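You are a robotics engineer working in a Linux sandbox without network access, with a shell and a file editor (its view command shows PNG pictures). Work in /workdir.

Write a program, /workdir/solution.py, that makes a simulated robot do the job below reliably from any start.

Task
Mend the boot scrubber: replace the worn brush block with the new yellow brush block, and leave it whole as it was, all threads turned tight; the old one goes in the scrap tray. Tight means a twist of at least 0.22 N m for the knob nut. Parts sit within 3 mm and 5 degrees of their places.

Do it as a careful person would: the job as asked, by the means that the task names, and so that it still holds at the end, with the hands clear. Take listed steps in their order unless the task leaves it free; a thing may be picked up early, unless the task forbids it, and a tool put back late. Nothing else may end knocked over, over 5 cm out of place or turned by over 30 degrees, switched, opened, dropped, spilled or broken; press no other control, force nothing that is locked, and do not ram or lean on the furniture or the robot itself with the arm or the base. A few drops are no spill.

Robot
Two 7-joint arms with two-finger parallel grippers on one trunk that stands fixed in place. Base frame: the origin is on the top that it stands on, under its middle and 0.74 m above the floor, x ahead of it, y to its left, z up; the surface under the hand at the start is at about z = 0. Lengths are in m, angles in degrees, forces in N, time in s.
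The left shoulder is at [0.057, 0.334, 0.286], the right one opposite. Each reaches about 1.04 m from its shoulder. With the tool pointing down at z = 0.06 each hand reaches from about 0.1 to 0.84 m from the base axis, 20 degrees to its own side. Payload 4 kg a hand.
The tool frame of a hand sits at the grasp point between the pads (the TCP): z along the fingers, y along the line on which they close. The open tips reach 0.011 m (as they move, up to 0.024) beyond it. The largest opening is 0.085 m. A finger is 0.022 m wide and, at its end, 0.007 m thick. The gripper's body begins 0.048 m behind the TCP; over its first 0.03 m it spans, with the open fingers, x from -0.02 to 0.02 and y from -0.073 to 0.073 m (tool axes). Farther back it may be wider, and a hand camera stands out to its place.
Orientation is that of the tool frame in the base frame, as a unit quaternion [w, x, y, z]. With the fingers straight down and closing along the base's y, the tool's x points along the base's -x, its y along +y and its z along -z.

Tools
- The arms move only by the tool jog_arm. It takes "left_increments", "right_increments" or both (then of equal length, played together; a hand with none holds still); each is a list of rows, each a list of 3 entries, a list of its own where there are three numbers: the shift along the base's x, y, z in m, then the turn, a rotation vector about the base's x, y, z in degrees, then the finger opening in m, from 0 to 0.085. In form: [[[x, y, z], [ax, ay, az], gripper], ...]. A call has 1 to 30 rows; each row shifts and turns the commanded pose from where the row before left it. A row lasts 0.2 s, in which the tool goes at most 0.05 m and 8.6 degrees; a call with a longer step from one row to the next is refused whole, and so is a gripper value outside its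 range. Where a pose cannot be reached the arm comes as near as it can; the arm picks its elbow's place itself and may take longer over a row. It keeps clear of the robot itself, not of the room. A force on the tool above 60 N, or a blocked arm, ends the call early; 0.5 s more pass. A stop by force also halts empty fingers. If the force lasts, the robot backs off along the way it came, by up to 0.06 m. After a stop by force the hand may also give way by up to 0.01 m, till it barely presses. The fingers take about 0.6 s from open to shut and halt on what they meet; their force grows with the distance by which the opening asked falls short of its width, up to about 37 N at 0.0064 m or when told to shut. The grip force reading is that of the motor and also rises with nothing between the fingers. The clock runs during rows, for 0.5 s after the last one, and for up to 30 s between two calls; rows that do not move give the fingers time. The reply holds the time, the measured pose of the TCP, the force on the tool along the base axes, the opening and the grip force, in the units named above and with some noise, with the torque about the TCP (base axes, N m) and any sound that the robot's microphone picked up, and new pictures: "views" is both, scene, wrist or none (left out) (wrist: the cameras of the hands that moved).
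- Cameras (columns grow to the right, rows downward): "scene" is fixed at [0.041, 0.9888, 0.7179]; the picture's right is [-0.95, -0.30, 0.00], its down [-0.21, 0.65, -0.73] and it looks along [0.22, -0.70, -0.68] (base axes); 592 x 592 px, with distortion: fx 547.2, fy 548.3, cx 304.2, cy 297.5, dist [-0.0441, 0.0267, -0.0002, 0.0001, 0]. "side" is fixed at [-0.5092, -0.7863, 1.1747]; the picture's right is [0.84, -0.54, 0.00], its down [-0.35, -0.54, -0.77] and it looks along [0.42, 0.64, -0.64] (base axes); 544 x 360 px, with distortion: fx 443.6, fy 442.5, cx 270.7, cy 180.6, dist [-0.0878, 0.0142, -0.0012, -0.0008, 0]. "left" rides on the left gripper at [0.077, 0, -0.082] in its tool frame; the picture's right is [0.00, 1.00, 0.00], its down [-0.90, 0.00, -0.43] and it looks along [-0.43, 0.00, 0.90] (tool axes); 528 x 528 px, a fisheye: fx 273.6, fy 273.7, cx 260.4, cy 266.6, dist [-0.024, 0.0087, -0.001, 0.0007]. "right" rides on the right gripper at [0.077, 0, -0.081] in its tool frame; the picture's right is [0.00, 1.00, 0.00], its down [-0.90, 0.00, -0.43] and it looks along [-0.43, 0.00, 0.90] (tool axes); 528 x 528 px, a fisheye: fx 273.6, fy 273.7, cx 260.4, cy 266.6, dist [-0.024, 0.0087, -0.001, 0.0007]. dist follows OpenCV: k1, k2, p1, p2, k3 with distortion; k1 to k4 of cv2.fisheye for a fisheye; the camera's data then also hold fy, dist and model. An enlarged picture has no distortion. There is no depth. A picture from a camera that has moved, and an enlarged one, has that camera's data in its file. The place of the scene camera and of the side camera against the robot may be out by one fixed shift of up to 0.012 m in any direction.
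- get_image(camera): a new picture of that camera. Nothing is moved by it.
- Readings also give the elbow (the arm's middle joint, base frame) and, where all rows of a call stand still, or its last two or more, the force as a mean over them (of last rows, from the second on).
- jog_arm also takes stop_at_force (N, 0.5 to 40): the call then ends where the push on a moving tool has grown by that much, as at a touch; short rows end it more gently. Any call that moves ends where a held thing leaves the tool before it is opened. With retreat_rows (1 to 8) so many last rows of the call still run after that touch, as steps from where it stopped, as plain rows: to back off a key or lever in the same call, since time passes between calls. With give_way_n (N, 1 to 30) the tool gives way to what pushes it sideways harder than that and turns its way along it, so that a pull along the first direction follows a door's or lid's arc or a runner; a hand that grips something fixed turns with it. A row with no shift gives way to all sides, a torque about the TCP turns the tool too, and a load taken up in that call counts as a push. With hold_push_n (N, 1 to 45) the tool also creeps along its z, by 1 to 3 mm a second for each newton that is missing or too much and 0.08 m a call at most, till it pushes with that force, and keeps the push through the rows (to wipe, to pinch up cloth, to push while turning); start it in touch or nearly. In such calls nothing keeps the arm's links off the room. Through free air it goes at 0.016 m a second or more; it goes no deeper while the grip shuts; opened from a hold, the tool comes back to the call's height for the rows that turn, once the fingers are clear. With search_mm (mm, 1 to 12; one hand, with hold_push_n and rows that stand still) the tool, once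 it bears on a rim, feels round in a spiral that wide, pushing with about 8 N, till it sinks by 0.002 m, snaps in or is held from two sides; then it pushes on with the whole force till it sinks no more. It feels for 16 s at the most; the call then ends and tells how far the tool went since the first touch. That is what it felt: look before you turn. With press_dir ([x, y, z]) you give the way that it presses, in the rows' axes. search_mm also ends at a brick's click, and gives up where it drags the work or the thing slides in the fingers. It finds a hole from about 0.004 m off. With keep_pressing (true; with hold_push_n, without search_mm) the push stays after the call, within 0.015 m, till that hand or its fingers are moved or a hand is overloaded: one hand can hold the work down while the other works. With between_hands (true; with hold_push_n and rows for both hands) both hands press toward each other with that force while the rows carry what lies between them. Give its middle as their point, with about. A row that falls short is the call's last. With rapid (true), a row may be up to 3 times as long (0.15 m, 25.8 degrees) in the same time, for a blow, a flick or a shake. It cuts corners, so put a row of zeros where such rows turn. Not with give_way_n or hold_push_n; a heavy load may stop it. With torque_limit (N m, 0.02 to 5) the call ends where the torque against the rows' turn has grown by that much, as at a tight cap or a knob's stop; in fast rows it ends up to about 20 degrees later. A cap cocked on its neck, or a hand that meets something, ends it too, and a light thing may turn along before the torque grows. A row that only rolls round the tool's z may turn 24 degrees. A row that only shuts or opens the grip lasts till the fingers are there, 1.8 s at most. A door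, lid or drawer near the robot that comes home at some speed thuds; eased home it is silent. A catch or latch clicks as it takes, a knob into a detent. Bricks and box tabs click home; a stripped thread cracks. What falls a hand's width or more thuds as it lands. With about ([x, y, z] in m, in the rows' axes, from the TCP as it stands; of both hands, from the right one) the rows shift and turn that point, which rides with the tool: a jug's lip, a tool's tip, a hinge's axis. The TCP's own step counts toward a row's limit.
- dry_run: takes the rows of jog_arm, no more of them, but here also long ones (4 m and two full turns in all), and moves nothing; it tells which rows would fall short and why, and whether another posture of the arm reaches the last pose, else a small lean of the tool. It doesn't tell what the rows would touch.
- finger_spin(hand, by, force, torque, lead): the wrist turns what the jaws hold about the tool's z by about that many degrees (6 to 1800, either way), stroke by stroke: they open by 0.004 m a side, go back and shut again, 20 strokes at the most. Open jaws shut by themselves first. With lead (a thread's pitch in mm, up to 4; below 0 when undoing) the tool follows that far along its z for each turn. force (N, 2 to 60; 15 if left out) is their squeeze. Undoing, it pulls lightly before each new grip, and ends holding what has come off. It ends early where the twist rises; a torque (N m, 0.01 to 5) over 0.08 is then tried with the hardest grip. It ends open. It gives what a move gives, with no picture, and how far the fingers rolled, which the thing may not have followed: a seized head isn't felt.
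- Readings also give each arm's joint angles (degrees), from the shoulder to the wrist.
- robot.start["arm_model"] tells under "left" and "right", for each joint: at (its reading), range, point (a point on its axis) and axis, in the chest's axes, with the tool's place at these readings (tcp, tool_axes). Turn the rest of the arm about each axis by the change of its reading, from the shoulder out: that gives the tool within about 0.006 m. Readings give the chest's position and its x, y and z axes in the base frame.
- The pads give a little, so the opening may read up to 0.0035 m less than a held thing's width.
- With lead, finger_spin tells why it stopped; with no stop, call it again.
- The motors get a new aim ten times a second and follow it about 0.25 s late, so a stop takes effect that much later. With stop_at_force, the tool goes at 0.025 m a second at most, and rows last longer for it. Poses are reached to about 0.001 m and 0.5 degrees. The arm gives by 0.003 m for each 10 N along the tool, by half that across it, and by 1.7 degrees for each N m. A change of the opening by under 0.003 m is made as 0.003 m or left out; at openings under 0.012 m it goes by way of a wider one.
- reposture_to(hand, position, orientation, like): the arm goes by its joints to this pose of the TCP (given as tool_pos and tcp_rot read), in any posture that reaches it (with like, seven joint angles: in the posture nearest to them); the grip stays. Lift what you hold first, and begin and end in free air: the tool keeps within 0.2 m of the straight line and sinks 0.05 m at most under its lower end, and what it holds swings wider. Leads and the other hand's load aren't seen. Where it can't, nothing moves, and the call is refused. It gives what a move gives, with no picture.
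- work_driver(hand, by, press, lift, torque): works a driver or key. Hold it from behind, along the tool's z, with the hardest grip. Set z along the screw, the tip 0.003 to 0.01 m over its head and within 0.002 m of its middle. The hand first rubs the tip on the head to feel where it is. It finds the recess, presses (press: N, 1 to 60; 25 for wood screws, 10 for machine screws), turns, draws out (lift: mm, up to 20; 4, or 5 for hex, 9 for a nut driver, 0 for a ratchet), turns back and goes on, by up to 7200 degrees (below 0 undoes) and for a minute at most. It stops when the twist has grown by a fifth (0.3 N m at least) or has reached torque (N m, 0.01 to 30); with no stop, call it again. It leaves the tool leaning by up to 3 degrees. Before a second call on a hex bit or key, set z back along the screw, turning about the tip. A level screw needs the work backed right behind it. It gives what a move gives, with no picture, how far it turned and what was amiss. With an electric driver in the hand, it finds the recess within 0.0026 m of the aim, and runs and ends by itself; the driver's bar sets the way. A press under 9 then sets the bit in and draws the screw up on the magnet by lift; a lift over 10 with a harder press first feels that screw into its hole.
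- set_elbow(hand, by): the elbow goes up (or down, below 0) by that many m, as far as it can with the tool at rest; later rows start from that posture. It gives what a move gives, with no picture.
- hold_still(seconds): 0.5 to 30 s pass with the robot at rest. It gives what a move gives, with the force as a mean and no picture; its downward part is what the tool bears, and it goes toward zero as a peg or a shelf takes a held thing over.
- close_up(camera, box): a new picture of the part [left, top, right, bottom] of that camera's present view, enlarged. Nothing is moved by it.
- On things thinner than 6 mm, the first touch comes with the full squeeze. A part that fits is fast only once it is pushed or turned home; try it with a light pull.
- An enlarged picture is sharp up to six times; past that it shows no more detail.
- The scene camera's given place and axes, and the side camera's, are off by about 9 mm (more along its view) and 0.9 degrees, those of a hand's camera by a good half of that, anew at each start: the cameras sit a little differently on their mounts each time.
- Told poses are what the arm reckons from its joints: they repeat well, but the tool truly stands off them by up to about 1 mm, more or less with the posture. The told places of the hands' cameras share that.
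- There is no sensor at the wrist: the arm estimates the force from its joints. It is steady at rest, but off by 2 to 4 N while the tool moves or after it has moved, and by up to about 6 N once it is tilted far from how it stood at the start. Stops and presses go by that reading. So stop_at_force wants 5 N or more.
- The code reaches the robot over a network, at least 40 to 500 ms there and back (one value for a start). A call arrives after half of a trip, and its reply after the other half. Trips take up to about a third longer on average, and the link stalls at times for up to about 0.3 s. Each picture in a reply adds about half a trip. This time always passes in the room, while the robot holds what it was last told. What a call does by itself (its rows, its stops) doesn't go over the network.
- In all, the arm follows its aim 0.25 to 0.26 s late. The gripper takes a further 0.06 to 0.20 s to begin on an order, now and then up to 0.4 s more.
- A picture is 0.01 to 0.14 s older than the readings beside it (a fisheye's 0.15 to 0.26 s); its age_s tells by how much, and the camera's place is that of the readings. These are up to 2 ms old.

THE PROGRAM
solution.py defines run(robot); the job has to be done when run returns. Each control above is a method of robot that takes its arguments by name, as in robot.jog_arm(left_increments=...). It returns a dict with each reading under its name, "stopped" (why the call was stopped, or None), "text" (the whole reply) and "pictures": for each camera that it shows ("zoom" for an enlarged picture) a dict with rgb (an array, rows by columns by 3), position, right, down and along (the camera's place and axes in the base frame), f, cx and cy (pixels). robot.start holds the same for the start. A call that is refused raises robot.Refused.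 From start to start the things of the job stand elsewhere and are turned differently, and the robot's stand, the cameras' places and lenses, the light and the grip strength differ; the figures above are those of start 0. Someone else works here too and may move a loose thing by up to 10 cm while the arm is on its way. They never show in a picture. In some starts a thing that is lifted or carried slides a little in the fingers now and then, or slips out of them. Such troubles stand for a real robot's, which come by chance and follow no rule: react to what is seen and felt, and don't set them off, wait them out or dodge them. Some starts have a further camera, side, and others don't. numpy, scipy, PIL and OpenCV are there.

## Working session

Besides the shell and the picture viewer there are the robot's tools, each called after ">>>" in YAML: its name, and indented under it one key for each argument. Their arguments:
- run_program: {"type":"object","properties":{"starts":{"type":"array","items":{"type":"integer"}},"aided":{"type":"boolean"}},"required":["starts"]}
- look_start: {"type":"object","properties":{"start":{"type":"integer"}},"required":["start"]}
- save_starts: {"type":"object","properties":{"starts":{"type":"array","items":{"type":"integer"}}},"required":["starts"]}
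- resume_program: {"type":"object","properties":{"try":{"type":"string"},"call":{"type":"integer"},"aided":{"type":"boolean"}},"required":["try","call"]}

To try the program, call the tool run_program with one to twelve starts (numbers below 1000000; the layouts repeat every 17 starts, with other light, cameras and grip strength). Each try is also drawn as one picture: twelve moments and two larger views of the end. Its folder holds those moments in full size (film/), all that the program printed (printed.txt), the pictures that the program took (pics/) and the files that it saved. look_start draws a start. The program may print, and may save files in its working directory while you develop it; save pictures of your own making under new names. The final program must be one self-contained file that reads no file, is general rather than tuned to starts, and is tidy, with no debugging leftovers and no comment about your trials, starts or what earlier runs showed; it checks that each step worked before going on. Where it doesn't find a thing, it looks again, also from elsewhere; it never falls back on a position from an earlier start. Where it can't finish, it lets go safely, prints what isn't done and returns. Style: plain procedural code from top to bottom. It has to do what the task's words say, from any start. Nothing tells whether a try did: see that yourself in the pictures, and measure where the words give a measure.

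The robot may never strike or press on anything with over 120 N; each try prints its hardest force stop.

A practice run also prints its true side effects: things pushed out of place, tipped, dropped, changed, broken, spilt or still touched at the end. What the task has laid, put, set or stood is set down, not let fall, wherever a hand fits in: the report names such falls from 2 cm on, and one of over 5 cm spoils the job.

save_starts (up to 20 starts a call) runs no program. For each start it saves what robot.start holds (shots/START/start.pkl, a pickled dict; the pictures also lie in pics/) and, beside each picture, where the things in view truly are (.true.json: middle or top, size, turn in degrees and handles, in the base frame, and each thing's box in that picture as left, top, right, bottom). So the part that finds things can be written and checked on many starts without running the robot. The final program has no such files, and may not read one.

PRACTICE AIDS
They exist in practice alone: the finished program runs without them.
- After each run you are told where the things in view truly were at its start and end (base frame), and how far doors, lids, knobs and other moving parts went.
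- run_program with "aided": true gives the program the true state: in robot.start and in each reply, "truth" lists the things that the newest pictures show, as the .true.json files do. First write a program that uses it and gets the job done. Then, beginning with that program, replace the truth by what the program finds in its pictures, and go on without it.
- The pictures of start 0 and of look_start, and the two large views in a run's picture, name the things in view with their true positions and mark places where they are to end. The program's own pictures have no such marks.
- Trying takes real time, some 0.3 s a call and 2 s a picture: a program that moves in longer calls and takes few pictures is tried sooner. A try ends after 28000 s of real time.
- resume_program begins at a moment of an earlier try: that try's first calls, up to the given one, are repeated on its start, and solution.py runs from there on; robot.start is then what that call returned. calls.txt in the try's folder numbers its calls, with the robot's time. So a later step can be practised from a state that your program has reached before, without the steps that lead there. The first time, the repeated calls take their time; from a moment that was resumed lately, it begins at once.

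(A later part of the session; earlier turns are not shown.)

```bash
cd /workdir; cat runs/005*/printed.txt | sed -e 's/left joints allow.*//' -e 's/stop None//' | cut -c1-300
```

```text
park[-27.   9.   0.  88.   0.  82.  -3.] t 8.2 p [0.3999, -0.4995, 0.3495] F [-0.4, -0.8, -2.3] T [0.11, 0.02, 0.03] w 0.0853 0.0 q [-29.3, 9.6, -3.4, 88.1, 0.8, 82.5, -3.9]  
over[ 31.  19.   0. 104.  -0.  56. -62.] t 19.3 p [0.4001, 0.1199, 0.1997] F [0.0, -2.2, -2.4] T [0.33, -0.09, -0.08] w 0.0853 0.0 q [31.9, 19.2, 0.6, 104.4, -0.3, 56.6, -62.3]  
low t 21.1 p [0.4002, 0.1204, 0.0355] F [-0.1, -0.6, 0.7] T [0.25, -0.1, 0.0] w 0.0 29.9 q [31.7, 36.8, 0.5, 115.4, -1.0, 27.7, -61.4]  
zero[0.002, 0.963, 0.268, 0.001] t 21.9 p [0.4002, 0.1204, 0.0358] F [-0.1, -0.6, 0.7] T [0.25, -0.09, 0.01] w 0.0 29.9 q [31.7, 36.7, 0.5, 115.4, -1.0, 27.7, -61.5]  
zero[0.002, 0.963, 0.268, 0.0] t 22.7 p [0.4002, 0.1204, 0.0358] F [-0.1, -0.7, 0.6] T [0.26, -0.1, 0.01] w 0.0 30.6 q [31.7, 36.7, 0.5, 115.4, -1.0, 27.7, -61.5]  
zero[0.002, 0.963, 0.268, 0.0] t 23.6 p [0.4002, 0.1204, 0.0357] F [-0.1, -0.7, 0.7] T [0.26, -0.1, 0.01] w 0.0 30.0 q [31.7, 36.7, 0.5, 115.4, -1.0, 27.7, -61.5]  
y+.3[0.002, 0.963, 0.268, 0.0] t 24.4 p [0.4002, 0.1204, 0.0358] F [-0.1, -0.6, 0.6] T [0.25, -0.1, 0.01] w 0.0 30.4 q [31.7, 36.7, 0.5, 115.4, -1.0, 27.7, -61.5]  
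y+.3[0.002, 0.963, 0.268, 0.0] t 25.4 p [0.4002, 0.1204, 0.0358] F [-0.1, -0.7, 0.6] T [0.26, -0.1, 0.01] w 0.0 30.2 q [31.7, 36.7, 0.5, 115.4, -1.0, 27.7, -61.5]  
y+.3[0.002, 0.963, 0.268, 0.0] t 26.2 p [0.4002, 0.1204, 0.0358] F [-0.1, -0.6, 0.6] T [0.25, -0.1, 0.0] w 0.0 30.5 q [31.7, 36.7, 0.5, 115.4, -1.0, 27.7, -61.5]  
y+.3[0.002, 0.963, 0.268, 0.0] t 27.0 p [0.4002, 0.1204, 0.0358] F [-0.1, -0.6, 0.7] T [0.25, -0.1, 0.0] w 0.0 29.9 q [31.7, 36.7, 0.5, 115.4, -1.0, 27.7, -61.5]  
y-.3[0.002, 0.963, 0.268, 0.0] t 27.9 p [0.4002, 0.1204, 0.0358] F [-0.1, -0.7, 0.7] T [0.26, -0.09, 0.0] w 0.0 30.2 q [31.7, 36.7, 0.5, 115.4, -1.0, 27.7, -61.5]  
y-.3[0.002, 0.963, 0.268, 0.0] t 28.7 p [0.4002, 0.1204, 0.0358] F [-0.1, -0.7, 0.6] T [0.27, -0.1, 0.0] w 0.0 30.3 q [31.7, 36.7, 0.5, 115.4, -1.0, 27.7, -61.5]  
y-.3[0.002, 0.963, 0.268, 0.0] t 29.5 p [0.4002, 0.1204, 0.0358] F [-0.2, -0.6, 0.7] T [0.25, -0.1, 0.01] w 0.0 30.4 q [31.7, 36.7, 0.5, 115.4, -1.0, 27.7, -61.5]  
y-.3[0.002, 0.963, 0.268, 0.0] t 30.3 p [0.4002, 0.1204, 0.0358] F [-0.1, -0.6, 0.6] T [0.25, -0.1, 0.0] w 0.0 30.3 q [31.7, 36.7, 0.5, 115.4, -1.0, 27.7, -61.5]  
touch[0.002, 0.963, 0.268, 0.0] t 31.9 p [0.3998, 0.12, 0.0242] F [-2.0, -3.1, 0.3] T [0.55, -0.2, 0.1] w 0.0 30.8 q [31.9, 38.3, 0.6, 115.6, -1.2, 26.0, -61.4] stop stopped in row 5 (left hand): the force on the tool changed by as much as was asked; the commanded pose now lies on the row's line, as
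zero[0.002, 0.963, 0.268, 0.0] t 32.8 p [0.4, 0.12, 0.0242] F [-1.8, -3.0, -0.3] T [0.54, -0.2, 0.11] w 0.0 30.2 q [31.8, 38.3, 0.6, 115.7, -1.2, 25.9, -61.4]  
press[0.002, 0.963, 0.268, 0.001] t 33.6 p [0.4, 0.12, 0.0242] F [-3.7, -1.8, 8.8] T [0.57, -0.17, 0.1] w 0.0 30.4 q [31.9, 38.3, 0.6, 115.7, -1.2, 25.9, -61.4]  
zero[0.002, 0.963, 0.268, 0.001] t 34.4 p [0.4, 0.12, 0.0242] F [-3.7, -1.8, 8.9] T [0.58, -0.16, 0.1] w 0.0 30.3 q [31.9, 38.3, 0.6, 115.7, -1.2, 25.9, -61.4]  
zero[0.002, 0.963, 0.268, 0.001] t 35.3 p [0.4, 0.12, 0.0242] F [-3.7, -1.8, 8.9] T [0.58, -0.16, 0.09] w 0.0 30.7 q [31.9, 38.3, 0.6, 115.7, -1.2, 25.9, -61.4]  
unpress[0.002, 0.963, 0.268, 0.0] t 36.1 p [0.4, 0.12, 0.0242] F [-1.9, -3.0, -0.1] T [0.55, -0.22, 0.1] w 0.0 30.4 q [31.9, 38.3, 0.6, 115.6, -1.2, 26.0, -61.4]  
up t 38.8 p [0.4003, 0.1197, 0.1301] F [0.8, -5.0, -1.5] T [0.84, -0.04, -0.11] w 0.0505 0.1 q [14.6, 27.8, -23.4, 109.9, 15.3, 45.2, -0.2]  
over t 42.5 p [0.4121, -0.0376, 0.1301] F [0.8, -2.5, -0.7] T [0.34, -0.07, -0.01] w 0.0505 0.0 q [17.7, 48.1, -51.8, 87.3, 40.4, 64.6, 87.9]  
down t 44.1 p [0.4125, -0.0377, 0.063] F [0.0, -1.2, 0.9] T [0.32, -0.07, 0.0] w 0.0445 0.1 q [19.6, 53.3, -47.5, 90.6, 44.9, 56.9, 84.6]  
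shut[-0.001, -0.123, 0.992, 0.0] t 45.3 p [0.4135, -0.0389, 0.0634] F [1.1, -4.9, 0.5] T [0.39, -0.31, -0.09] w 0.0325 39.2 q [19.6, 53.4, -47.5, 90.4, 44.9, 56.9, 84.7]  
roll[0.004, 0.797, 0.604, -0.002] t 49.0 p [0.4126, -0.0396, 0.0636] F [0.5, -6.5, -3.6] T [0.24, 0.38, -0.19] w 0.0325 40.2 q [80.7, 57.9, 64.2, 93.6, -57.0, 66.2, -76.0]  
    [('scrubb', [0.308, -0.101, 0.021], -149.0, 0), ('clamp ', [0.308, -0.101, 0.048], -149.0, 0), ('knob n', [0.412, -0.038, 0.046], 91.0, 0), ('knob n', [0.203, -0.164, 0.045], -149.0, 0)]
open[0.004, 0.797, 0.605, -0.002] t 50.5 p [0.4127, -0.0396, 0.0637] F [0.5, -1.3, 1.1] T [0.26, 0.13, -0.15] w 0.044 0.0 q [80.7, 57.9, 64.1, 93.7, -56.9, 66.1, -76.1]  
back[0.0, -0.121, 0.993, -0.001] t 54.3 p [0.4136, -0.0379, 0.0649] F [0.2, -4.5, -0.6] T [0.75, -0.07, -0.02] w 0.0435 0.2 q [14.3, 59.6, -60.6, 90.4, 56.2, 64.6, 77.4]  
    [('scrubb', [0.308, -0.101, 0.021], -149.0, 0), ('clamp ', [0.308, -0.101, 0.048], -149.0, 0), ('knob n', [0.412, -0.038, 0.046], 91.0, 0), ('knob n', [0.203, -0.164, 0.045], -149.0, 0)]
shut[0.0, -0.122, 0.993, -0.001] t 55.5 p [0.4132, -0.0383, 0.0648] F [0.7, -4.8, -0.5] T [0.68, -0.02, -0.01] w 0.0325 3.7 q [14.4, 59.5, -60.5, 90.4, 56.1, 64.5, 77.3]  
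roll[0.004, 0.798, 0.603, 0.0] t 59.2 p [0.413, -0.0377, 0.066] F [-2.7, -2.4, -2.1] T [0.48, -0.25, -0.09] w 0.0325 4.3 q [77.9, 53.8, 56.8, 93.6, -50.6, 61.3, -80.0]  
    [('scrubb', [0.308, -0.101, 0.021], -149.0, 0), ('clamp ', [0.308, -0.101, 0.048], -149.0, 0), ('knob n', [0.412, -0.038, 0.047], -32.0, 0), ('knob n', [0.203, -0.164, 0.045], -149.0, 0)]
open[0.003, 0.798, 0.602, 0.0] t 60.3 p [0.413, -0.0378, 0.066] F [-1.0, -3.3, -2.1] T [0.48, -0.3, -0.11] w 0.044 0.1 q [77.9, 53.8, 56.8, 93.5, -50.5, 61.3, -80.0]  
back[0.001, -0.124, 0.992, 0.001] t 64.1 p [0.4137, -0.0379, 0.066] F [-2.0, -2.8, 0.2] T [0.44, -0.36, -0.06] w 0.0435 0.0 q [14.0, 60.3, -62.1, 90.2, 57.4, 66.0, 76.3]  
    [('scrubb', [0.308, -0.101, 0.021], -149.0, 0), ('clamp ', [0.308, -0.101, 0.048], -149.0, 0), ('knob n', [0.412, -0.038, 0.047], -32.0, 0), ('knob n', [0.203, -0.164, 0.045], -149.0, 0)]
shut[0.001, -0.125, 0.992, 0.001] t 65.3 p [0.4134, -0.0383, 0.0658] F [-1.8, -3.9, -0.2] T [0.4, -0.41, -0.1] w 0.0325 4.2 q [14.1, 60.3, -62.0, 90.2, 57.3, 65.9, 76.2]  
roll[0.002, 0.798, 0.603, -0.001] t 69.0 p [0.413, -0.038, 0.067] F [0.5, -4.5, -1.3] T [0.72, 0.16, -0.12] w 0.0325 4.5 q [79.2, 55.4, 60.2, 93.3, -53.0, 63.8, -78.5]  
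    [('scrubb', [0.308, -0.101, 0.021], -149.0, 0), ('clamp ', [0.308, -0.101, 0.048], -149.0, 0), ('knob n', [0.412, -0.038, 0.047], -152.0, 0), ('knob n', [0.203, -0.164, 0.045], -149.0, 0)]
open[0.0, 0.798, 0.602, 0.0] t 70.2 p [0.413, -0.0381, 0.0671] F [1.9, -4.7, 0.2] T [0.7, 0.2, -0.1] w 0.044 0.0 q [79.2, 55.5, 60.2, 93.1, -52.8, 63.9, -78.6]  
back[0.0, -0.121, 0.993, 0.003] t 74.1 p [0.4134, -0.0381, 0.0666] F [1.3, -1.6, 0.3] T [0.32, 0.22, -0.13] w 0.0435 0.1 q [14.2, 60.2, -61.9, 89.8, 56.9, 66.3, 76.9]  
    [('scrubb', [0.308, -0.101, 0.021], -149.0, 0), ('clamp ', [0.308, -0.101, 0.048], -149.0, 0), ('knob n', [0.412, -0.038, 0.047], -152.0, 0), ('knob n', [0.203, -0.164, 0.045], -149.0, 0)]
shut[0.0, -0.122, 0.993, 0.003] t 75.3 p [0.4133, -0.0383, 0.0665] F [1.6, -2.1, -0.2] T [0.28, 0.21, -0.15] w 0.0325 4.0 q [14.3, 60.2, -61.8, 89.8, 56.8, 66.2, 76.9]  
roll[0.003, 0.797, 0.605, 0.001] t 78.9 p [0.4128, -0.0379, 0.0683] F [-2.0, -2.7, -1.8] T [0.49, -0.05, -0.15] w 0.0325 4.0 q [79.3, 55.2, 60.2, 93.5, -52.8, 63.5, -78.8]  
    [('scrubb', [0.308, -0.101, 0.021], -149.0, 0), ('clamp ', [0.308, -0.101, 0.048], -149.0, 0), ('knob n', [0.412, -0.038, 0.048], 88.0, 0), ('knob n', [0.203, -0.164, 0.045], -149.0, 0)]
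open[0.002, 0.797, 0.604, 0.002] t 80.0 p [0.4129, -0.038, 0.0684] F [-0.6, -3.2, -0.5] T [0.49, -0.13, -0.17] w 0.044 0.0 q [79.4, 55.2, 60.2, 93.3, -52.6, 63.5, -78.8]  
back[-0.001, -0.123, 0.992, 0.002] t 83.7 p [0.4137, -0.0381, 0.0682] F [-0.8, -2.9, 0.3] T [0.48, -0.28, 0.05] w 0.0435 0.0 q [14.1, 60.3, -62.2, 89.7, 56.9, 66.5, 76.9]  
    [('scrubb', [0.308, -0.101, 0.021], -149.0, 0), ('clamp ', [0.308, -0.101, 0.048], -149.0, 0), ('knob n', [0.412, -0.038, 0.048], 88.0, 0), ('knob n', [0.203, -0.164, 0.045], -149.0, 0)]
shut[-0.001, -0.123, 0.992, 0.002] t 85.0 p [0.4136, -0.0382, 0.068] F [-0.6, -3.5, 0.1] T [0.52, -0.3, 0.03] w 0.0325 3.6 q [14.1, 60.2, -62.1, 89.7, 56.8, 66.5, 76.8]  
roll[0.003, 0.798, 0.603, 0.0] t 88.6 p [0.4129, -0.0381, 0.0696] F [-0.6, -3.4, -2.8] T [0.55, 0.17, -0.08] w 0.0325 3.6 q [79.3, 55.1, 60.2, 93.4, -52.7, 63.7, -78.5]  
    [('scrubb', [0.308, -0.101, 0.021], -149.0, 0), ('clamp ', [0.308, -0.101, 0.048], -149.0, 0), ('knob n', [0.412, -0.038, 0.049], -32.0, 0), ('knob n', [0.203, -0.164, 0.045], -149.0, 0)]
open[0.003, 0.799, 0.602, 0.001] t 89.8 p [0.4129, -0.0382, 0.0697] F [0.2, -3.4, -1.1] T [0.53, 0.08, -0.13] w 0.044 0.0 q [79.4, 55.1, 60.2, 93.3, -52.6, 63.7, -78.6]  
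back[-0.001, -0.121, 0.993, 0.0] t 93.6 p [0.4132, -0.038, 0.0692] F [-1.3, -2.5, -0.4] T [0.47, -0.37, -0.16] w 0.044 0.1 q [14.4, 59.2, -60.8, 90.0, 55.6, 65.2, 77.7]  
    [('scrubb', [0.308, -0.101, 0.021], -149.0, 0), ('clamp ', [0.308, -0.101, 0.048], -149.0, 0), ('knob n', [0.412, -0.038, 0.049], -32.0, 0), ('knob n', [0.203, -0.164, 0.045], -149.0, 0)]
shut[-0.001, -0.123, 0.992, 0.001] t 94.8 p [0.413, -0.0384, 0.0688] F [-0.4, -2.9, 0.2] T [0.45, -0.29, -0.16] w 0.0325 3.6 q [14.5, 59.2, -60.6, 90.0, 55.5, 65.1, 77.6]  
roll[0.002, 0.797, 0.604, 0.0] t 99.0 p [0.4134, -0.0377, 0.0707] F [-0.9, -1.2, -2.0] T [0.29, -0.22, -0.18] w 0.0413 0.0 q [80.3, 56.6, 63.2, 93.2, -54.8, 65.9, -77.2]  
    [('scrubb', [0.308, -0.101, 0.021], -149.0, 0), ('clamp ', [0.308, -0.101, 0.048], -149.0, 0), ('knob n', [0.412, -0.038, 0.05], -152.0, 0), ('knob n', [0.203, -0.164, 0.045], -149.0, 0)]
open[0.002, 0.799, 0.601, -0.001] t 100.1 p [0.4129, -0.0378, 0.0709] F [-1.9, -1.3, -2.6] T [0.32, -0.29, -0.1] w 0.044 0.0 q [80.3, 56.5, 63.1, 93.2, -54.7, 65.9, -76.9]  
back[0.0, -0.122, 0.993, -0.002] t 103.8 p [0.4131, -0.0379, 0.0711] F [0.1, -1.8, -0.6] T [0.37, -0.06, -0.12] w 0.044 0.0 q [14.3, 58.9, -60.7, 90.2, 55.4, 65.0, 77.6]  
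    [('scrubb', [0.308, -0.101, 0.021], -149.0, 0), ('clamp ', [0.308, -0.101, 0.048], -149.0, 0), ('knob n', [0.412, -0.038, 0.05], -152.0, 0), ('knob n', [0.203, -0.164, 0.045], -149.0, 0)]
shut[0.0, -0.124, 0.992, -0.002] t 104.8 p [0.4132, -0.0381, 0.0709] F [-0.2, -2.5, -0.7] T [0.32, -0.23, -0.11] w 0.0325 3.6 q [14.3, 58.8, -60.6, 90.2, 55.3, 64.8, 77.6]  
roll[0.005, 0.796, 0.605, -0.002] t 108.4 p [0.4123, -0.0396, 0.0707] F [-3.6, -2.7, -1.0] T [0.03, -0.19, -0.1] w 0.0328 38.0 q [79.9, 55.7, 61.8, 93.5, -54.1, 64.7, -77.9]  
    [('scrubb', [0.308, -0.101, 0.021], -149.0, 0), ('clamp ', [0.308, -0.101, 0.048], -149.0, 0), ('knob n', [0.412, -0.038, 0.051], 54.0, 0), ('knob n', [0.203, -0.164, 0.045], -149.0, 0)]
open[0.002, 0.797, 0.604, 0.002] t 109.5 p [0.4134, -0.0379, 0.0716] F [-0.3, -1.7, -0.1] T [0.3, -0.02, -0.07] w 0.044 0.1 q [80.0, 55.8, 61.9, 93.2, -53.6, 64.9, -78.1]  
back[0.001, -0.122, 0.993, 0.0] t 113.3 p [0.4131, -0.0379, 0.0721] F [-0.3, -2.6, -0.3] T [0.43, -0.2, -0.15] w 0.044 0.1 q [13.5, 60.6, -63.8, 90.0, 58.0, 67.4, 76.1]  
    [('scrubb', [0.308, -0.101, 0.021], -149.0, 0), ('clamp ', [0.308, -0.101, 0.048], -149.0, 0), ('knob n', [0.412, -0.038, 0.051], 54.0, 0), ('knob n', [0.203, -0.164, 0.045], -149.0, 0)]
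shut[0.001, -0.123, 0.992, 0.0] t 114.4 p [0.4131, -0.0383, 0.0719] F [0.0, -2.6, -0.5] T [0.41, -0.13, -0.14] w 0.0328 16.4 q [13.5, 60.5, -63.7, 90.1, 57.9, 67.3, 76.0]  
roll[0.004, 0.797, 0.604, -0.001] t 118.0 p [0.4124, -0.0389, 0.0722] F [-3.1, -3.4, -2.8] T [0.24, -0.28, -0.04] w 0.0328 37.9 q [79.9, 55.5, 61.7, 93.3, -53.6, 64.8, -78.3]  
    [('scrubb', [0.308, -0.101, 0.021], -149.0, 0), ('clamp ', [0.308, -0.101, 0.048], -149.0, 0), ('knob n', [0.412, -0.038, 0.051], -65.0, 0), ('knob n', [0.203, -0.164, 0.045], -149.0, 0)]
open[0.001, 0.798, 0.603, 0.004] t 119.1 p [0.4134, -0.0378, 0.0733] F [0.0, -3.4, -1.6] T [0.65, -0.2, -0.09] w 0.044 0.0 q [80.1, 55.6, 61.9, 93.0, -53.0, 65.0, -78.5]  
back[-0.002, -0.122, 0.993, 0.0] t 122.8 p [0.4141, -0.0378, 0.0729] F [-0.7, -3.3, -1.6] T [0.58, -0.24, -0.1] w 0.044 0.0 q [13.8, 59.6, -62.2, 89.7, 56.2, 66.4, 77.5]  
    [('scrubb', [0.308, -0.101, 0.021], -149.0, 0), ('clamp ', [0.308, -0.101, 0.048], -149.0, 0), ('knob n', [0.412, -0.038, 0.051], -65.0, 0), ('knob n', [0.203, -0.164, 0.045], -149.0, 0)]
shut[-0.002, -0.123, 0.992, 0.001] t 124.0 p [0.4131, -0.0384, 0.073] F [-0.2, -3.0, -1.7] T [0.59, -0.13, -0.11] w 0.0328 17.5 q [14.0, 59.6, -62.0, 89.7, 56.1, 66.4, 77.3]  
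roll[0.002, 0.797, 0.604, -0.001] t 127.7 p [0.4123, -0.039, 0.0732] F [-2.5, -5.3, -2.6] T [0.41, -0.21, -0.04] w 0.0325 38.4 q [78.1, 53.3, 57.3, 93.1, -50.0, 62.2, -80.6]  
    [('scrubb', [0.308, -0.101, 0.021], -149.0, 0), ('clamp ', [0.308, -0.101, 0.048], -149.0, 0), ('knob n', [0.412, -0.038, 0.052], 176.0, 0), ('knob n', [0.203, -0.164, 0.045], -149.0, 0)]
open[0.002, 0.797, 0.604, 0.003] t 128.8 p [0.4134, -0.0382, 0.0742] F [-0.5, -2.8, -2.2] T [0.43, -0.1, -0.07] w 0.044 0.2 q [78.4, 53.3, 57.6, 92.9, -49.5, 62.2, -81.1]  
back[0.002, -0.121, 0.993, 0.0] t 132.4 p [0.4138, -0.0381, 0.0738] F [0.4, -3.2, -2.3] T [0.5, -0.09, -0.05] w 0.044 0.0 q [13.2, 61.1, -65.0, 89.9, 58.8, 68.4, 75.7]  
    [('scrubb', [0.308, -0.101, 0.021], -149.0, 0), ('clamp ', [0.308, -0.101, 0.048], -149.0, 0), ('knob n', [0.412, -0.038, 0.052], 176.0, 0), ('knob n', [0.203, -0.164, 0.045], -149.0, 0)]
shut[0.002, -0.123, 0.992, 0.002] t 133.6 p [0.4132, -0.0382, 0.0736] F [0.8, -2.4, -1.4] T [0.48, 0.0, -0.05] w 0.0325 3.8 q [13.3, 61.0, -64.8, 89.8, 58.6, 68.4, 75.6]  
roll[0.003, 0.797, 0.604, -0.001] t 137.3 p [0.4128, -0.039, 0.0756] F [0.0, -2.3, 0.6] T [0.17, 0.23, -0.24] w 0.0325 38.4 q [80.1, 55.5, 62.4, 93.1, -53.7, 65.6, -78.0]  
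    [('scrubb', [0.308, -0.101, 0.021], -149.0, 0), ('clamp ', [0.308, -0.101, 0.048], -149.0, 0), ('knob n', [0.413, -0.038, 0.053], 31.0, 0), ('knob n', [0.203, -0.164, 0.045], -149.0, 0)]
open[0.001, 0.798, 0.602, 0.002] t 138.5 p [0.4134, -0.0379, 0.0752] F [2.3, -2.6, -1.1] T [0.41, 0.22, -0.17] w 0.044 0.0 q [80.3, 55.7, 62.5, 93.0, -53.4, 65.4, -78.1]  
back[0.0, -0.122, 0.993, 0.002] t 142.3 p [0.4137, -0.0378, 0.0761] F [-0.8, -2.5, -1.1] T [0.39, -0.18, -0.2] w 0.044 0.1 q [14.4, 58.5, -60.8, 89.7, 54.8, 65.8, 78.1]  
    [('scrubb', [0.308, -0.101, 0.021], -149.0, 0), ('clamp ', [0.308, -0.101, 0.048], -149.0, 0), ('knob n', [0.413, -0.038, 0.052], 30.0, 0), ('knob n', [0.203, -0.164, 0.045], -149.0, 0)]
shut[0.001, -0.124, 0.992, 0.002] t 143.3 p [0.4126, -0.0382, 0.0748] F [-3.6, -3.7, -0.6] T [0.62, -0.53, -0.14] w 0.0325 3.3 q [14.6, 58.4, -60.5, 89.8, 54.8, 65.5, 77.7]  
roll[0.003, 0.796, 0.605, 0.0] t 147.2 p [0.4129, -0.0385, 0.0759] F [-0.3, -2.9, 0.3] T [0.42, -0.13, -0.16] w 0.032 37.9 q [78.8, 53.8, 59.0, 93.0, -50.9, 63.4, -80.1]  
    [('scrubb', [0.308, -0.101, 0.021], -149.0, 0), ('clamp ', [0.308, -0.101, 0.048], -149.0, 0), ('knob n', [0.413, -0.038, 0.054], -91.0, 0), ('knob n', [0.203, -0.164, 0.045], -149.0, 0)]
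< truncated lines 88-94 >
....0341] F [-0.5, 0.5, 0.7] T [-0.17, 0.01, -0.05] w 0.0 30.4 q [31.7, 37.0, 0.4, 115.3, -0.8, 27.8, -61.5]  
zero[0.0, 0.964, 0.266, -0.001] t 24.4 p [0.3996, 0.1202, 0.0341] F [-0.5, 0.4, 0.7] T [-0.17, 0.02, -0.04] w 0.0 30.5 q [31.7, 37.0, 0.4, 115.3, -0.8, 27.8, -61.5]  
y+.3[0.0, 0.964, 0.266, -0.001] t 25.4 p [0.3996, 0.1202, 0.0341] F [-0.6, 0.5, 0.7] T [-0.17, 0.01, -0.04] w 0.0 30.9 q [31.7, 37.0, 0.4, 115.3, -0.8, 27.8, -61.5]  
y+.3[0.0, 0.964, 0.266, -0.001] t 26.5 p [0.3996, 0.1202, 0.0341] F [-0.5, 0.4, 0.7] T [-0.17, 0.02, -0.05] w 0.0 30.7 q [31.7, 37.0, 0.4, 115.3, -0.8, 27.8, -61.5]  
y+.3[0.0, 0.964, 0.266, -0.001] t 27.5 p [0.4002, 0.1212, 0.0343] F [-1.1, -0.1, 0.4] T [-0.07, -0.07, -0.08] w 0.0 30.5 q [31.5, 37.0, 0.4, 115.2, -0.8, 27.8, -61.4]  
y+.3[0.0, 0.964, 0.266, -0.001] t 28.6 p [0.4002, 0.1211, 0.0342] F [-1.1, 0.0, 0.4] T [-0.09, -0.08, -0.08] w 0.0 30.4 q [31.5, 37.0, 0.4, 115.2, -0.8, 27.8, -61.4]  
y-.3[0.0, 0.964, 0.266, -0.001] t 29.6 p [0.4002, 0.1211, 0.0343] F [-1.1, -0.1, 0.4] T [-0.07, -0.07, -0.08] w 0.0 30.7 q [31.5, 37.0, 0.4, 115.2, -0.8, 27.8, -61.4]  
y-.3[0.0, 0.964, 0.266, -0.001] t 30.6 p [0.4002, 0.1211, 0.0343] F [-1.1, 0.0, 0.4] T [-0.08, -0.07, -0.08] w 0.0 31.1 q [31.5, 37.0, 0.4, 115.2, -0.8, 27.8, -61.4]  
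y-.3[0.0, 0.964, 0.266, -0.001] t 31.6 p [0.3995, 0.1204, 0.0339] F [-1.4, 0.4, 0.5] T [-0.05, -0.06, -0.07] w 0.0 30.2 q [31.7, 37.0, 0.4, 115.3, -0.8, 27.8, -61.5]  
y-.3[0.0, 0.964, 0.266, -0.001] t 32.7 p [0.3995, 0.1205, 0.0339] F [-1.4, 0.4, 0.6] T [-0.06, -0.06, -0.06] w 0.0 30.5 q [31.7, 37.0, 0.4, 115.3, -0.8, 27.8, -61.5]  
touch[0.0, 0.964, 0.266, -0.001] t 34.5 p [0.4, 0.1202, 0.0238] F [-0.6, 0.0, 0.6] T [0.13, -0.05, -0.04] w 0.0 30.7 q [31.8, 38.4, 0.5, 115.4, -0.9, 26.3, -61.4] stop stopped in row 5 (left hand): the force on the tool changed by as much as was asked; the commanded pose now lies on the row's line, 
zero[0.0, 0.964, 0.266, -0.001] t 35.6 p [0.4001, 0.1202, 0.0239] F [-0.4, -0.2, -0.2] T [0.14, -0.04, -0.05] w 0.0 29.9 q [31.7, 38.4, 0.5, 115.4, -0.9, 26.2, -61.4]  
press[0.0, 0.964, 0.266, -0.001] t 36.6 p [0.4001, 0.1201, 0.0238] F [-2.4, 1.0, 8.8] T [0.19, -0.03, -0.04] w 0.0 30.5 q [31.8, 38.4, 0.5, 115.5, -0.9, 26.1, -61.4]  
zero[0.0, 0.964, 0.266, -0.001] t 37.6 p [0.4001, 0.1201, 0.0238] F [-2.4, 1.0, 9.0] T [0.2, -0.02, -0.04] w 0.0 30.5 q [31.8, 38.4, 0.6, 115.5, -0.9, 26.1, -61.4]  
zero[0.0, 0.964, 0.266, -0.001] t 38.6 p [0.4001, 0.1201, 0.0238] F [-2.4, 1.1, 8.9] T [0.19, -0.05, -0.04] w 0.0 30.8 q [31.8, 38.4, 0.6, 115.5, -0.9, 26.1, -61.4]  
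unpress[0.0, 0.964, 0.266, -0.001] t 39.7 p [0.4001, 0.1201, 0.0238] F [-0.4, -0.2, -0.1] T [0.14, -0.05, -0.05] w 0.0 30.4 q [31.8, 38.4, 0.5, 115.4, -1.0, 26.2, -61.4]  
up t 42.5 p [0.4005, 0.12, 0.1305] F [-0.5, -0.8, -0.3] T [0.26, -0.08, -0.1] w 0.0497 0.1 q [14.6, 27.5, -23.4, 110.2, 15.3, 44.8, -0.3]  
over t 46.4 p [0.4121, -0.0377, 0.1295] F [-1.0, 0.8, 0.6] T [0.04, -0.09, -0.04] w 0.0497 0.1 q [17.8, 48.3, -51.8, 87.0, 40.4, 64.9, 87.8]  
down t 48.2 p [0.4125, -0.0377, 0.0633] F [-0.2, 1.3, 0.7] T [-0.07, 0.08, -0.01] w 0.0447 0.1 q [19.6, 53.2, -47.5, 90.9, 45.2, 56.6, 84.5]  
shut[0.002, -0.12, 0.993, -0.002] t 49.5 p [0.4131, -0.0382, 0.0639] F [-0.4, -3.0, 1.3] T [0.17, -0.18, -0.07] w 0.0325 37.3 q [19.5, 53.1, -47.6, 90.9, 45.2, 56.5, 84.5]  
roll[0.002, 0.798, 0.603, -0.005] t 53.4 p [0.4127, -0.0383, 0.065] F [-2.0, -0.8, -0.1] T [-0.04, 0.08, 0.0] w 0.0325 37.7 q [79.8, 56.9, 62.5, 93.5, -55.5, 65.4, -76.5]  
    [('scrubb', [0.308, -0.101, 0.021], -149.0, 0), ('clamp ', [0.308, -0.101, 0.048], -149.0, 0), ('knob n', [0.413, -0.038, 0.046], 90.0, 0), ('knob n', [0.203, -0.164, 0.045], -149.0, 0)]
open[0.001, 0.799, 0.601, 0.0] t 54.8 p [0.4135, -0.0377, 0.0647] F [-0.6, -0.6, 1.3] T [0.18, -0.1, -0.02] w 0.0439 0.0 q [80.1, 57.0, 62.6, 93.4, -55.2, 65.2, -76.7]  
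back[0.003, -0.122, 0.993, -0.001] t 58.8 p [0.4132, -0.0382, 0.0639] F [-1.4, -0.9, 0.6] T [0.23, -0.24, -0.06] w 0.0439 0.0 q [16.2, 57.1, -55.8, 90.6, 52.5, 61.5, 79.4]  
    [('scrubb', [0.308, -0.101, 0.021], -149.0, 0), ('clamp ', [0.308, -0.101, 0.048], -149.0, 0), ('knob n', [0.413, -0.038, 0.046], 90.0, 0), ('knob n', [0.203, -0.164, 0.045], -149.0, 0)]
shut[0.004, -0.123, 0.992, 0.0] t 60.3 p [0.4134, -0.0379, 0.0641] F [-0.5, 0.3, 1.5] T [0.19, -0.35, -0.04] w 0.0325 3.2 q [16.2, 56.9, -55.7, 90.7, 52.5, 61.3, 79.3]  
roll[0.0, 0.798, 0.603, -0.002] t 64.2 p [0.4128, -0.0384, 0.0662] F [-1.4, 0.6, -1.5] T [0.08, -0.27, -0.11] w 0.0325 4.1 q [78.8, 55.4, 59.6, 93.0, -52.7, 63.8, -78.7]  
    [('scrubb', [0.308, -0.101, 0.021], -149.0, 0), ('clamp ', [0.308, -0.101, 0.048], -149.0, 0), ('knob n', [0.413, -0.038, 0.047], -32.0, 0), ('knob n', [0.203, -0.164, 0.045], -149.0, 0)]
open[-0.001, 0.799, 0.602, -0.001] t 65.6 p [0.4128, -0.0384, 0.0662] F [-1.3, 0.3, -0.1] T [0.07, -0.25, -0.1] w 0.0439 0.1 q [78.8, 55.4, 59.6, 92.9, -52.4, 63.8, -78.8]  
back[0.003, -0.122, 0.993, -0.001] t 69.6 p [0.4133, -0.0379, 0.0655] F [-0.8, -0.4, -0.2] T [0.06, -0.1, -0.05] w 0.0439 0.0 q [16.5, 56.1, -54.5, 90.7, 51.2, 60.5, 80.3]  
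    [('scrubb', [0.308, -0.101, 0.021], -149.0, 0), ('clamp ', [0.308, -0.101, 0.048], -149.0, 0), ('knob n', [0.413, -0.038, 0.047], -32.0, 0), ('knob n', [0.203, -0.164, 0.045], -149.0, 0)]
shut[0.002, -0.124, 0.992, -0.002] t 70.8 p [0.4129, -0.0381, 0.0654] F [-0.4, -0.8, 0.2] T [0.03, -0.06, 0.0] w 0.0325 3.0 q [16.7, 56.1, -54.3, 90.7, 51.0, 60.5, 80.2]  
roll[0.002, 0.797, 0.605, -0.003] t 74.7 p [0.4129, -0.0384, 0.0672] F [-1.2, 0.1, -0.1] T [0.08, -0.11, -0.14] w 0.0325 3.9 q [80.7, 57.6, 64.4, 93.5, -56.5, 66.7, -76.2]  
    [('scrubb', [0.308, -0.101, 0.021], -149.0, 0), ('clamp ', [0.308, -0.101, 0.048], -149.0, 0), ('knob n', [0.413, -0.038, 0.047], -152.0, 0), ('knob n', [0.203, -0.164, 0.045], -149.0, 0)]
open[0.002, 0.798, 0.603, -0.002] t 76.1 p [0.4129, -0.0385, 0.0672] F [-0.7, -0.5, 0.8] T [0.09, -0.15, -0.14] w 0.0439 0.2 q [80.7, 57.6, 64.3, 93.3, -56.3, 66.7, -76.2]  
back[0.004, -0.123, 0.992, -0.001] t 80.2 p [0.4137, -0.038, 0.0667] F [-1.2, -0.2, 0.4] T [0.07, -0.09, -0.09] w 0.0439 0.0 q [14.9, 58.4, -59.1, 90.6, 55.1, 63.6, 77.6]  
    [('scrubb', [0.308, -0.101, 0.021], -149.0, 0), ('clamp ', [0.308, -0.101, 0.048], -149.0, 0), ('knob n', [0.413, -0.038, 0.047], -152.0, 0), ('knob n', [0.203, -0.164, 0.045], -149.0, 0)]
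shut[0.004, -0.12, 0.993, -0.001] t 81.6 p [0.4134, -0.038, 0.0668] F [-0.3, 0.5, 1.1] T [0.09, -0.06, -0.1] w 0.0325 4.1 q [15.0, 58.4, -59.1, 90.5, 55.0, 63.8, 78.0]  
roll[0.001, 0.796, 0.605, -0.002] t 85.5 p [0.4128, -0.0383, 0.0684] F [-1.3, 0.5, -0.2] T [0.01, -0.13, -0.17] w 0.0325 4.5 q [78.3, 54.4, 58.3, 93.2, -51.5, 62.8, -79.6]  
    [('scrubb', [0.308, -0.101, 0.021], -149.0, 0), ('clamp ', [0.308, -0.101, 0.048], -149.0, 0), ('knob n', [0.413, -0.038, 0.048], 88.0, 0), ('knob n', [0.203, -0.164, 0.045], -149.0, 0)]
open[0.001, 0.797, 0.604, -0.001] t 87.0 p [0.4128, -0.0384, 0.0684] F [-1.3, -0.3, 0.3] T [0.04, -0.22, -0.15] w 0.0439 0.0 q [78.4, 54.4, 58.3, 93.1, -51.3, 62.8, -79.7]  
back[0.003, -0.12, 0.993, -0.001] t 91.1 p [0.4134, -0.0381, 0.0676] F [-1.7, -0.3, -0.1] T [0.17, -0.25, -0.11] w 0.0439 0.1 q [15.4, 57.6, -57.7, 90.5, 53.7, 62.7, 78.9]  
    [('scrubb', [0.308, -0.101, 0.021], -149.0, 0), ('clamp ', [0.308, -0.101, 0.048], -149.0, 0), ('knob n', [0.413, -0.038, 0.048], 88.0, 0), ('knob n', [0.203, -0.164, 0.045], -149.0, 0)]
shut[0.003, -0.121, 0.993, 0.0] t 92.3 p [0.413, -0.0382, 0.0688] F [-0.7, 0.8, 0.2] T [0.03, 0.0, -0.13] w 0.0325 3.7 q [15.5, 57.4, -57.6, 90.5, 53.5, 62.8, 78.9]  
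roll[0.003, 0.798, 0.602, -0.003] t 96.2 p [0.4128, -0.0383, 0.0692] F [-1.3, 1.9, -1.0] T [-0.08, -0.07, 0.06] w 0.0325 3.6 q [80.1, 56.5, 62.8, 93.5, -55.1, 65.6, -76.7]  
    [('scrubb', [0.308, -0.101, 0.021], -149.0, 0), ('clamp ', [0.308, -0.101, 0.048], -149.0, 0), ('knob n', [0.413, -0.038, 0.049], -33.0, 0), ('knob n', [0.203, -0.164, 0.045], -149.0, 0)]
open[0.002, 0.799, 0.601, -0.002] t 97.4 p [0.4128, -0.0384, 0.0693] F [-1.3, 0.7, 0.1] T [-0.04, -0.11, 0.04] w 0.0439 0.0 q [80.2, 56.5, 62.8, 93.4, -54.9, 65.6, -76.8]  
back[0.004, -0.121, 0.993, -0.001] t 101.3 p [0.4136, -0.038, 0.0698] F [-1.4, -0.2, 0.6] T [0.18, -0.21, -0.04] w 0.0439 0.0 q [13.9, 59.8, -62.1, 90.4, 57.3, 65.8, 76.4]  
    [('scrubb', [0.308, -0.101, 0.021], -149.0, 0), ('clamp ', [0.308, -0.101, 0.048], -149.0, 0), ('knob n', [0.413, -0.038, 0.049], -33.0, 0), ('knob n', [0.203, -0.164, 0.045], -149.0, 0)]
shut[0.003, -0.123, 0.992, 0.0] t 102.5 p [0.4132, -0.038, 0.0695] F [-0.5, 0.0, 0.9] T [0.14, -0.08, -0.12] w 0.0325 4.0 q [14.1, 59.7, -61.9, 90.4, 57.1, 65.8, 76.3]  
roll[0.002, 0.797, 0.604, -0.002] t 106.4 p [0.4127, -0.0382, 0.0707] F [-0.4, 1.3, -0.1] T [-0.06, -0.11, 0.04] w 0.0333 18.3 q [78.4, 54.2, 58.4, 93.1, -51.2, 62.9, -79.7]  
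    [('scrubb', [0.308, -0.101, 0.021], -149.0, 0), ('clamp ', [0.308, -0.101, 0.048], -149.0, 0), ('knob n', [0.413, -0.038, 0.05], -173.0, 0), ('knob n', [0.203, -0.164, 0.045], -149.0, 0)]
open[0.001, 0.798, 0.602, -0.001] t 108.2 p [0.4127, -0.0382, 0.0707] F [-0.9, 0.6, 0.0] T [0.0, -0.2, -0.06] w 0.0437 0.1 q [78.4, 54.1, 58.3, 93.1, -51.0, 62.9, -79.7]  
back[0.004, -0.121, 0.993, -0.001] t 112.2 p [0.4131, -0.0376, 0.0712] F [-1.0, -0.1, 0.7] T [0.12, -0.16, -0.09] w 0.0437 0.1 q [15.9, 56.4, -56.3, 90.6, 52.1, 62.0, 79.6]  
    [('scrubb', [0.308, -0.101, 0.021], -149.0, 0), ('clamp ', [0.308, -0.101, 0.048], -149.0, 0), ('knob n', [0.413, -0.038, 0.05], -173.0, 0), ('knob n', [0.203, -0.164, 0.045], -149.0, 0)]
shut[0.004, -0.124, 0.992, 0.0] t 113.8 p [0.4129, -0.0383, 0.0708] F [-1.2, -0.1, 0.6] T [0.07, -0.23, -0.03] w 0.0333 18.2 q [16.1, 56.4, -56.1, 90.5, 52.0, 62.0, 79.5]  
roll[0.003, 0.797, 0.605, -0.004] t 117.7 p [0.4129, -0.0386, 0.0715] F [-3.9, -0.7, -0.1] T [-0.07, -0.07, -0.01] w 0.0333 18.6 q [77.7, 53.3, 56.9, 93.1, -50.1, 62.1, -80.5]  
    [('scrubb', [0.308, -0.101, 0.021], -149.0, 0), ('clamp ', [0.308, -0.101, 0.048], -149.0, 0), ('knob n', [0.413, -0.038, 0.051], 67.0, 0), ('knob n', [0.203, -0.164, 0.045], -149.0, 0)]
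open[0.003, 0.798, 0.603, -0.004] t 119.0 p [0.4135, -0.0376, 0.0717] F [-1.4, 0.1, 0.3] T [-0.03, -0.12, -0.04] w 0.0439 0.0 q [77.6, 53.2, 56.7, 93.1, -49.9, 62.0, -80.3]  
back[0.001, -0.119, 0.993, -0.003] t 123.1 p [0.4132, -0.0383, 0.0716] F [-1.6, 1.3, -0.1] T [-0.17, -0.3, -0.01] w 0.0439 0.0 q [14.2, 58.7, -60.8, 90.4, 55.6, 64.8, 77.8]  
    [('scrubb', [0.308, -0.101, 0.021], -149.0, 0), ('clamp ', [0.308, -0.101, 0.048], -149.0, 0), ('knob n', [0.413, -0.038, 0.051], 67.0, 0), ('knob n', [0.203, -0.164, 0.045], -149.0, 0)]
shut[0.002, -0.12, 0.993, -0.002] t 124.5 p [0.4131, -0.0381, 0.0719] F [-1.7, 0.9, 0.5] T [-0.06, -0.29, 0.03] w 0.0333 17.4 q [14.3, 58.6, -60.7, 90.4, 55.5, 64.8, 77.7]  
roll[0.002, 0.798, 0.603, -0.003] t 128.9 p [0.4126, -0.0388, 0.0728] F [-2.8, -1.5, -0.7] T [-0.08, 0.0, 0.03] w 0.0333 18.6 q [79.7, 55.5, 61.6, 93.1, -53.5, 65.2, -78.0]  
    [('scrubb', [0.308, -0.101, 0.021], -149.0, 0), ('clamp ', [0.308, -0.101, 0.048], -149.0, 0), ('knob n', [0.413, -0.038, 0.051], -54.0, 0), ('knob n', [0.203, -0.164, 0.045], -149.0, 0)]
open[0.002, 0.798, 0.603, -0.003] t 130.1 p [0.4135, -0.038, 0.073] F [-1.1, 0.8, -0.4] T [0.03, -0.11, -0.05] w 0.0439 0.1 q [79.5, 55.5, 61.6, 93.1, -53.5, 65.1, -77.9]  
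back[0.003, -0.119, 0.993, -0.002] t 134.0 p [0.4136, -0.0378, 0.0735] F [-1.4, 0.7, 0.0] T [-0.04, -0.24, -0.04] w 0.0439 0.0 q [13.3, 60.3, -63.8, 90.4, 58.1, 67.0, 76.2]  
    [('scrubb', [0.308, -0.101, 0.021], -149.0, 0), ('clamp ', [0.308, -0.101, 0.048], -149.0, 0), ('knob n', [0.413, -0.038, 0.051], -54.0, 0), ('knob n', [0.203, -0.164, 0.045], -149.0, 0)]
shut[0.003, -0.121, 0.993, -0.002] t 135.4 p [0.4133, -0.038, 0.0732] F [-1.6, 0.0, -0.5] T [0.04, -0.2, -0.15] w 0.0333 16.5 q [13.4, 60.2, -63.6, 90.3, 57.9, 67.0, 76.0]  
roll[0.001, 0.798, 0.602, -0.003] t 139.4 p [0.4127, -0.0389, 0.0741] F [-3.6, -0.4, -1.2] T [-0.19, -0.31, -0.1] w 0.0328 16.6 q [79.2, 54.8, 60.4, 92.9, -52.3, 64.5, -78.7]  
    [('scrubb', [0.308, -0.101, 0.021], -149.0, 0), ('clamp ', [0.308, -0.101, 0.048], -149.0, 0), ('knob n', [0.413, -0.038, 0.052], -174.0, 0), ('knob n', [0.203, -0.164, 0.045], -149.0, 0)]
open[0.001, 0.799, 0.602, -0.003] t 140.8 p [0.4134, -0.0381, 0.0739] F [-1.1, -0.6, -0.3] T [0.13, -0.17, -0.05] w 0.0439 0.1 q [79.0, 54.7, 60.3, 92.9, -52.2, 64.4, -78.7]  
back[0.001, -0.12, 0.993, 0.0] t 144.8 p [0.4135, -0.0377, 0.0739] F [-0.1, 0.0, -0.3] T [0.02, 0.05, -0.05] w 0.0439 0.2 q [14.9, 57.9, -59.4, 90.0, 54.0, 64.6, 78.8]  
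    [('scrubb', [0.308, -0.101, 0.021], -149.0, 0), ('clamp ', [0.308, -0.101, 0.048], -149.0, 0), ('knob n', [0.413, -0.038, 0.052], -174.0, 0), ('knob n', [0.203, -0.164, 0.045], -149.0, 0)]
shut[0.002, -0.122, 0.993, 0.001] t 146.0 p [0.4132, -0.0381, 0.0739] F [-0.3, 0.1, -0.4] T [-0.03, 0.03, -0.11] w 0.0333 17.2 q [15.0, 57.8, -59.2, 89.9, 53.9, 64.6, 78.6]  
roll[0.001, 0.798, 0.602, -0.001] t 149.9 p [0.4128, -0.0384, 0.0752] F [-1.5, 0.0, -1.5] T [-0.02, -0.19, -0.1] w 0.0328 16.5 q [80.4, 56.2, 63.4, 93.0, -54.4, 66.4, -77.4]  
    [('scrubb', [0.308, -0.101, 0.021], -149.0, 0), ('clamp ', [0.308, -0.101, 0.048], -149.0, 0), ('knob n', [0.413, -0.038, 0.053], 66.0, 1), ('knob n', [0.203, -0.164, 0.045], -149.0, 0)]
open[0.002, 0.799, 0.601, -0.002] t 151.1 p [0.4128, -0.0384, 0.0754] F [-0.9, -0.2, -0.1] T [-0.01, -0.12, -0.1] w 0.0439 0.0 q [80.3, 56.0, 63.2, 93.0, -54.3, 66.3, -77.2]  
back[0.003, -0.122, 0.993, -0.001] t 155.0 p [0.4137, -0.0385, 0.0761] F [-0.9, -0.8, 0.9] T [0.14, -0.05, -0.01] w 0.0439 0.0 q [15.5, 56.7, -57.7, 90.0, 52.5, 63.5, 79.5]  
    [('scrubb', [0.308, -0.101, 0.021], -149.0, 0), ('clamp ', [0.308, -0.101, 0.048], -149.0, 0), ('knob n', [0.413, -0.038, 0.052], 65.0, 0), ('knob n', [0.203, -0.164, 0.045], -149.0, 0)]
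shut[0.002, -0.123, 0.992, 0.0] t 156.4 p [0.4131, -0.0377, 0.0751] F [-0.9, 0.6, 0.9] T [0.02, -0.12, -0.06] w 0.0328 17.0 q [15.6, 56.7, -57.5, 90.1, 52.4, 63.3, 79.3]  
roll[0.0, 0.798, 0.603, -0.004] t 160.4 p [0.4126, -0.0385, 0.0766] F [-0.2, -0.5, -0.3] T [0.1, -0.06, -0.22] w 0.0328 16.9 q [78.5, 53.8, 58.9, 92.5, -50.7, 64.1, -80.0]  
    [('scrubb', [0.308, -0.101, 0.021], -149.0, 0), ('clamp ', [0.308, -0.101, 0.048], -149.0, 0), ('knob n', [0.412, -0.038, 0.054], -56.0, 0), ('knob n', [0.203, -0.164, 0.045], -149.0, 0)]
lift[-0.001, 0.799, 0.602, -0.004] t 162.3 p [0.4131, -0.038, 0.1018] F [-0.7, 0.5, -0.1] T [0.01, -0.15, 0.01] w 0.0328 16.6 q [78.8, 51.6, 60.0, 91.2, -48.2, 66.5, -81.4]  
    [('scrubb', [0.308, -0.101, 0.021], -149.0, 0), ('clamp ', [0.308, -0.101, 0.048], -149.0, 0), ('knob n', [0.413, -0.038, 0.079], -56.0, 0), ('knob n', [0.203, -0.164, 0.045], -149.0, 0)]
```

```bash
cd /workdir; grep -n -E "t (99.0|108.4|118.0|31.9) " runs/005_start21/printed.txt | sed 's/.* q \[/[/' ; ls runs/005_start21/film
```

```text
[31.9, 38.3, 0.6, 115.6, -1.2, 26.0, -61.4] stop stopped in row 5 (left hand): the force on the tool changed by as much as was asked; the commanded pose now lies on the row's line, as far along as the tool got left joints allow a turn about the tool's z of: [300.0, -180.0] | stopped in row 5 (left hand): the force on the tool changed by as much as was asked; the commanded pose now lies on the row's line, as far along as the tool got
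[80.3, 56.6, 63.2, 93.2, -54.8, 65.9, -77.2] stop None left joints allow a turn about the tool's z of: [340.0, -110.0]
[79.9, 55.7, 61.8, 93.5, -54.1, 64.7, -77.9] stop None left joints allow a turn about the tool's z of: [340.0, -110.0]
[79.9, 55.5, 61.7, 93.3, -53.6, 64.8, -78.3] stop None left joints allow a turn about the tool's z of: [340.0, -110.0]
00_0s.png
01_19s.png
02_29s.png
03_42s.png
04_54s.png
05_65s.png
06_74s.png
07_89s.png
08_100s.png
09_114s.png
10_132s.png
11_149s.png
```

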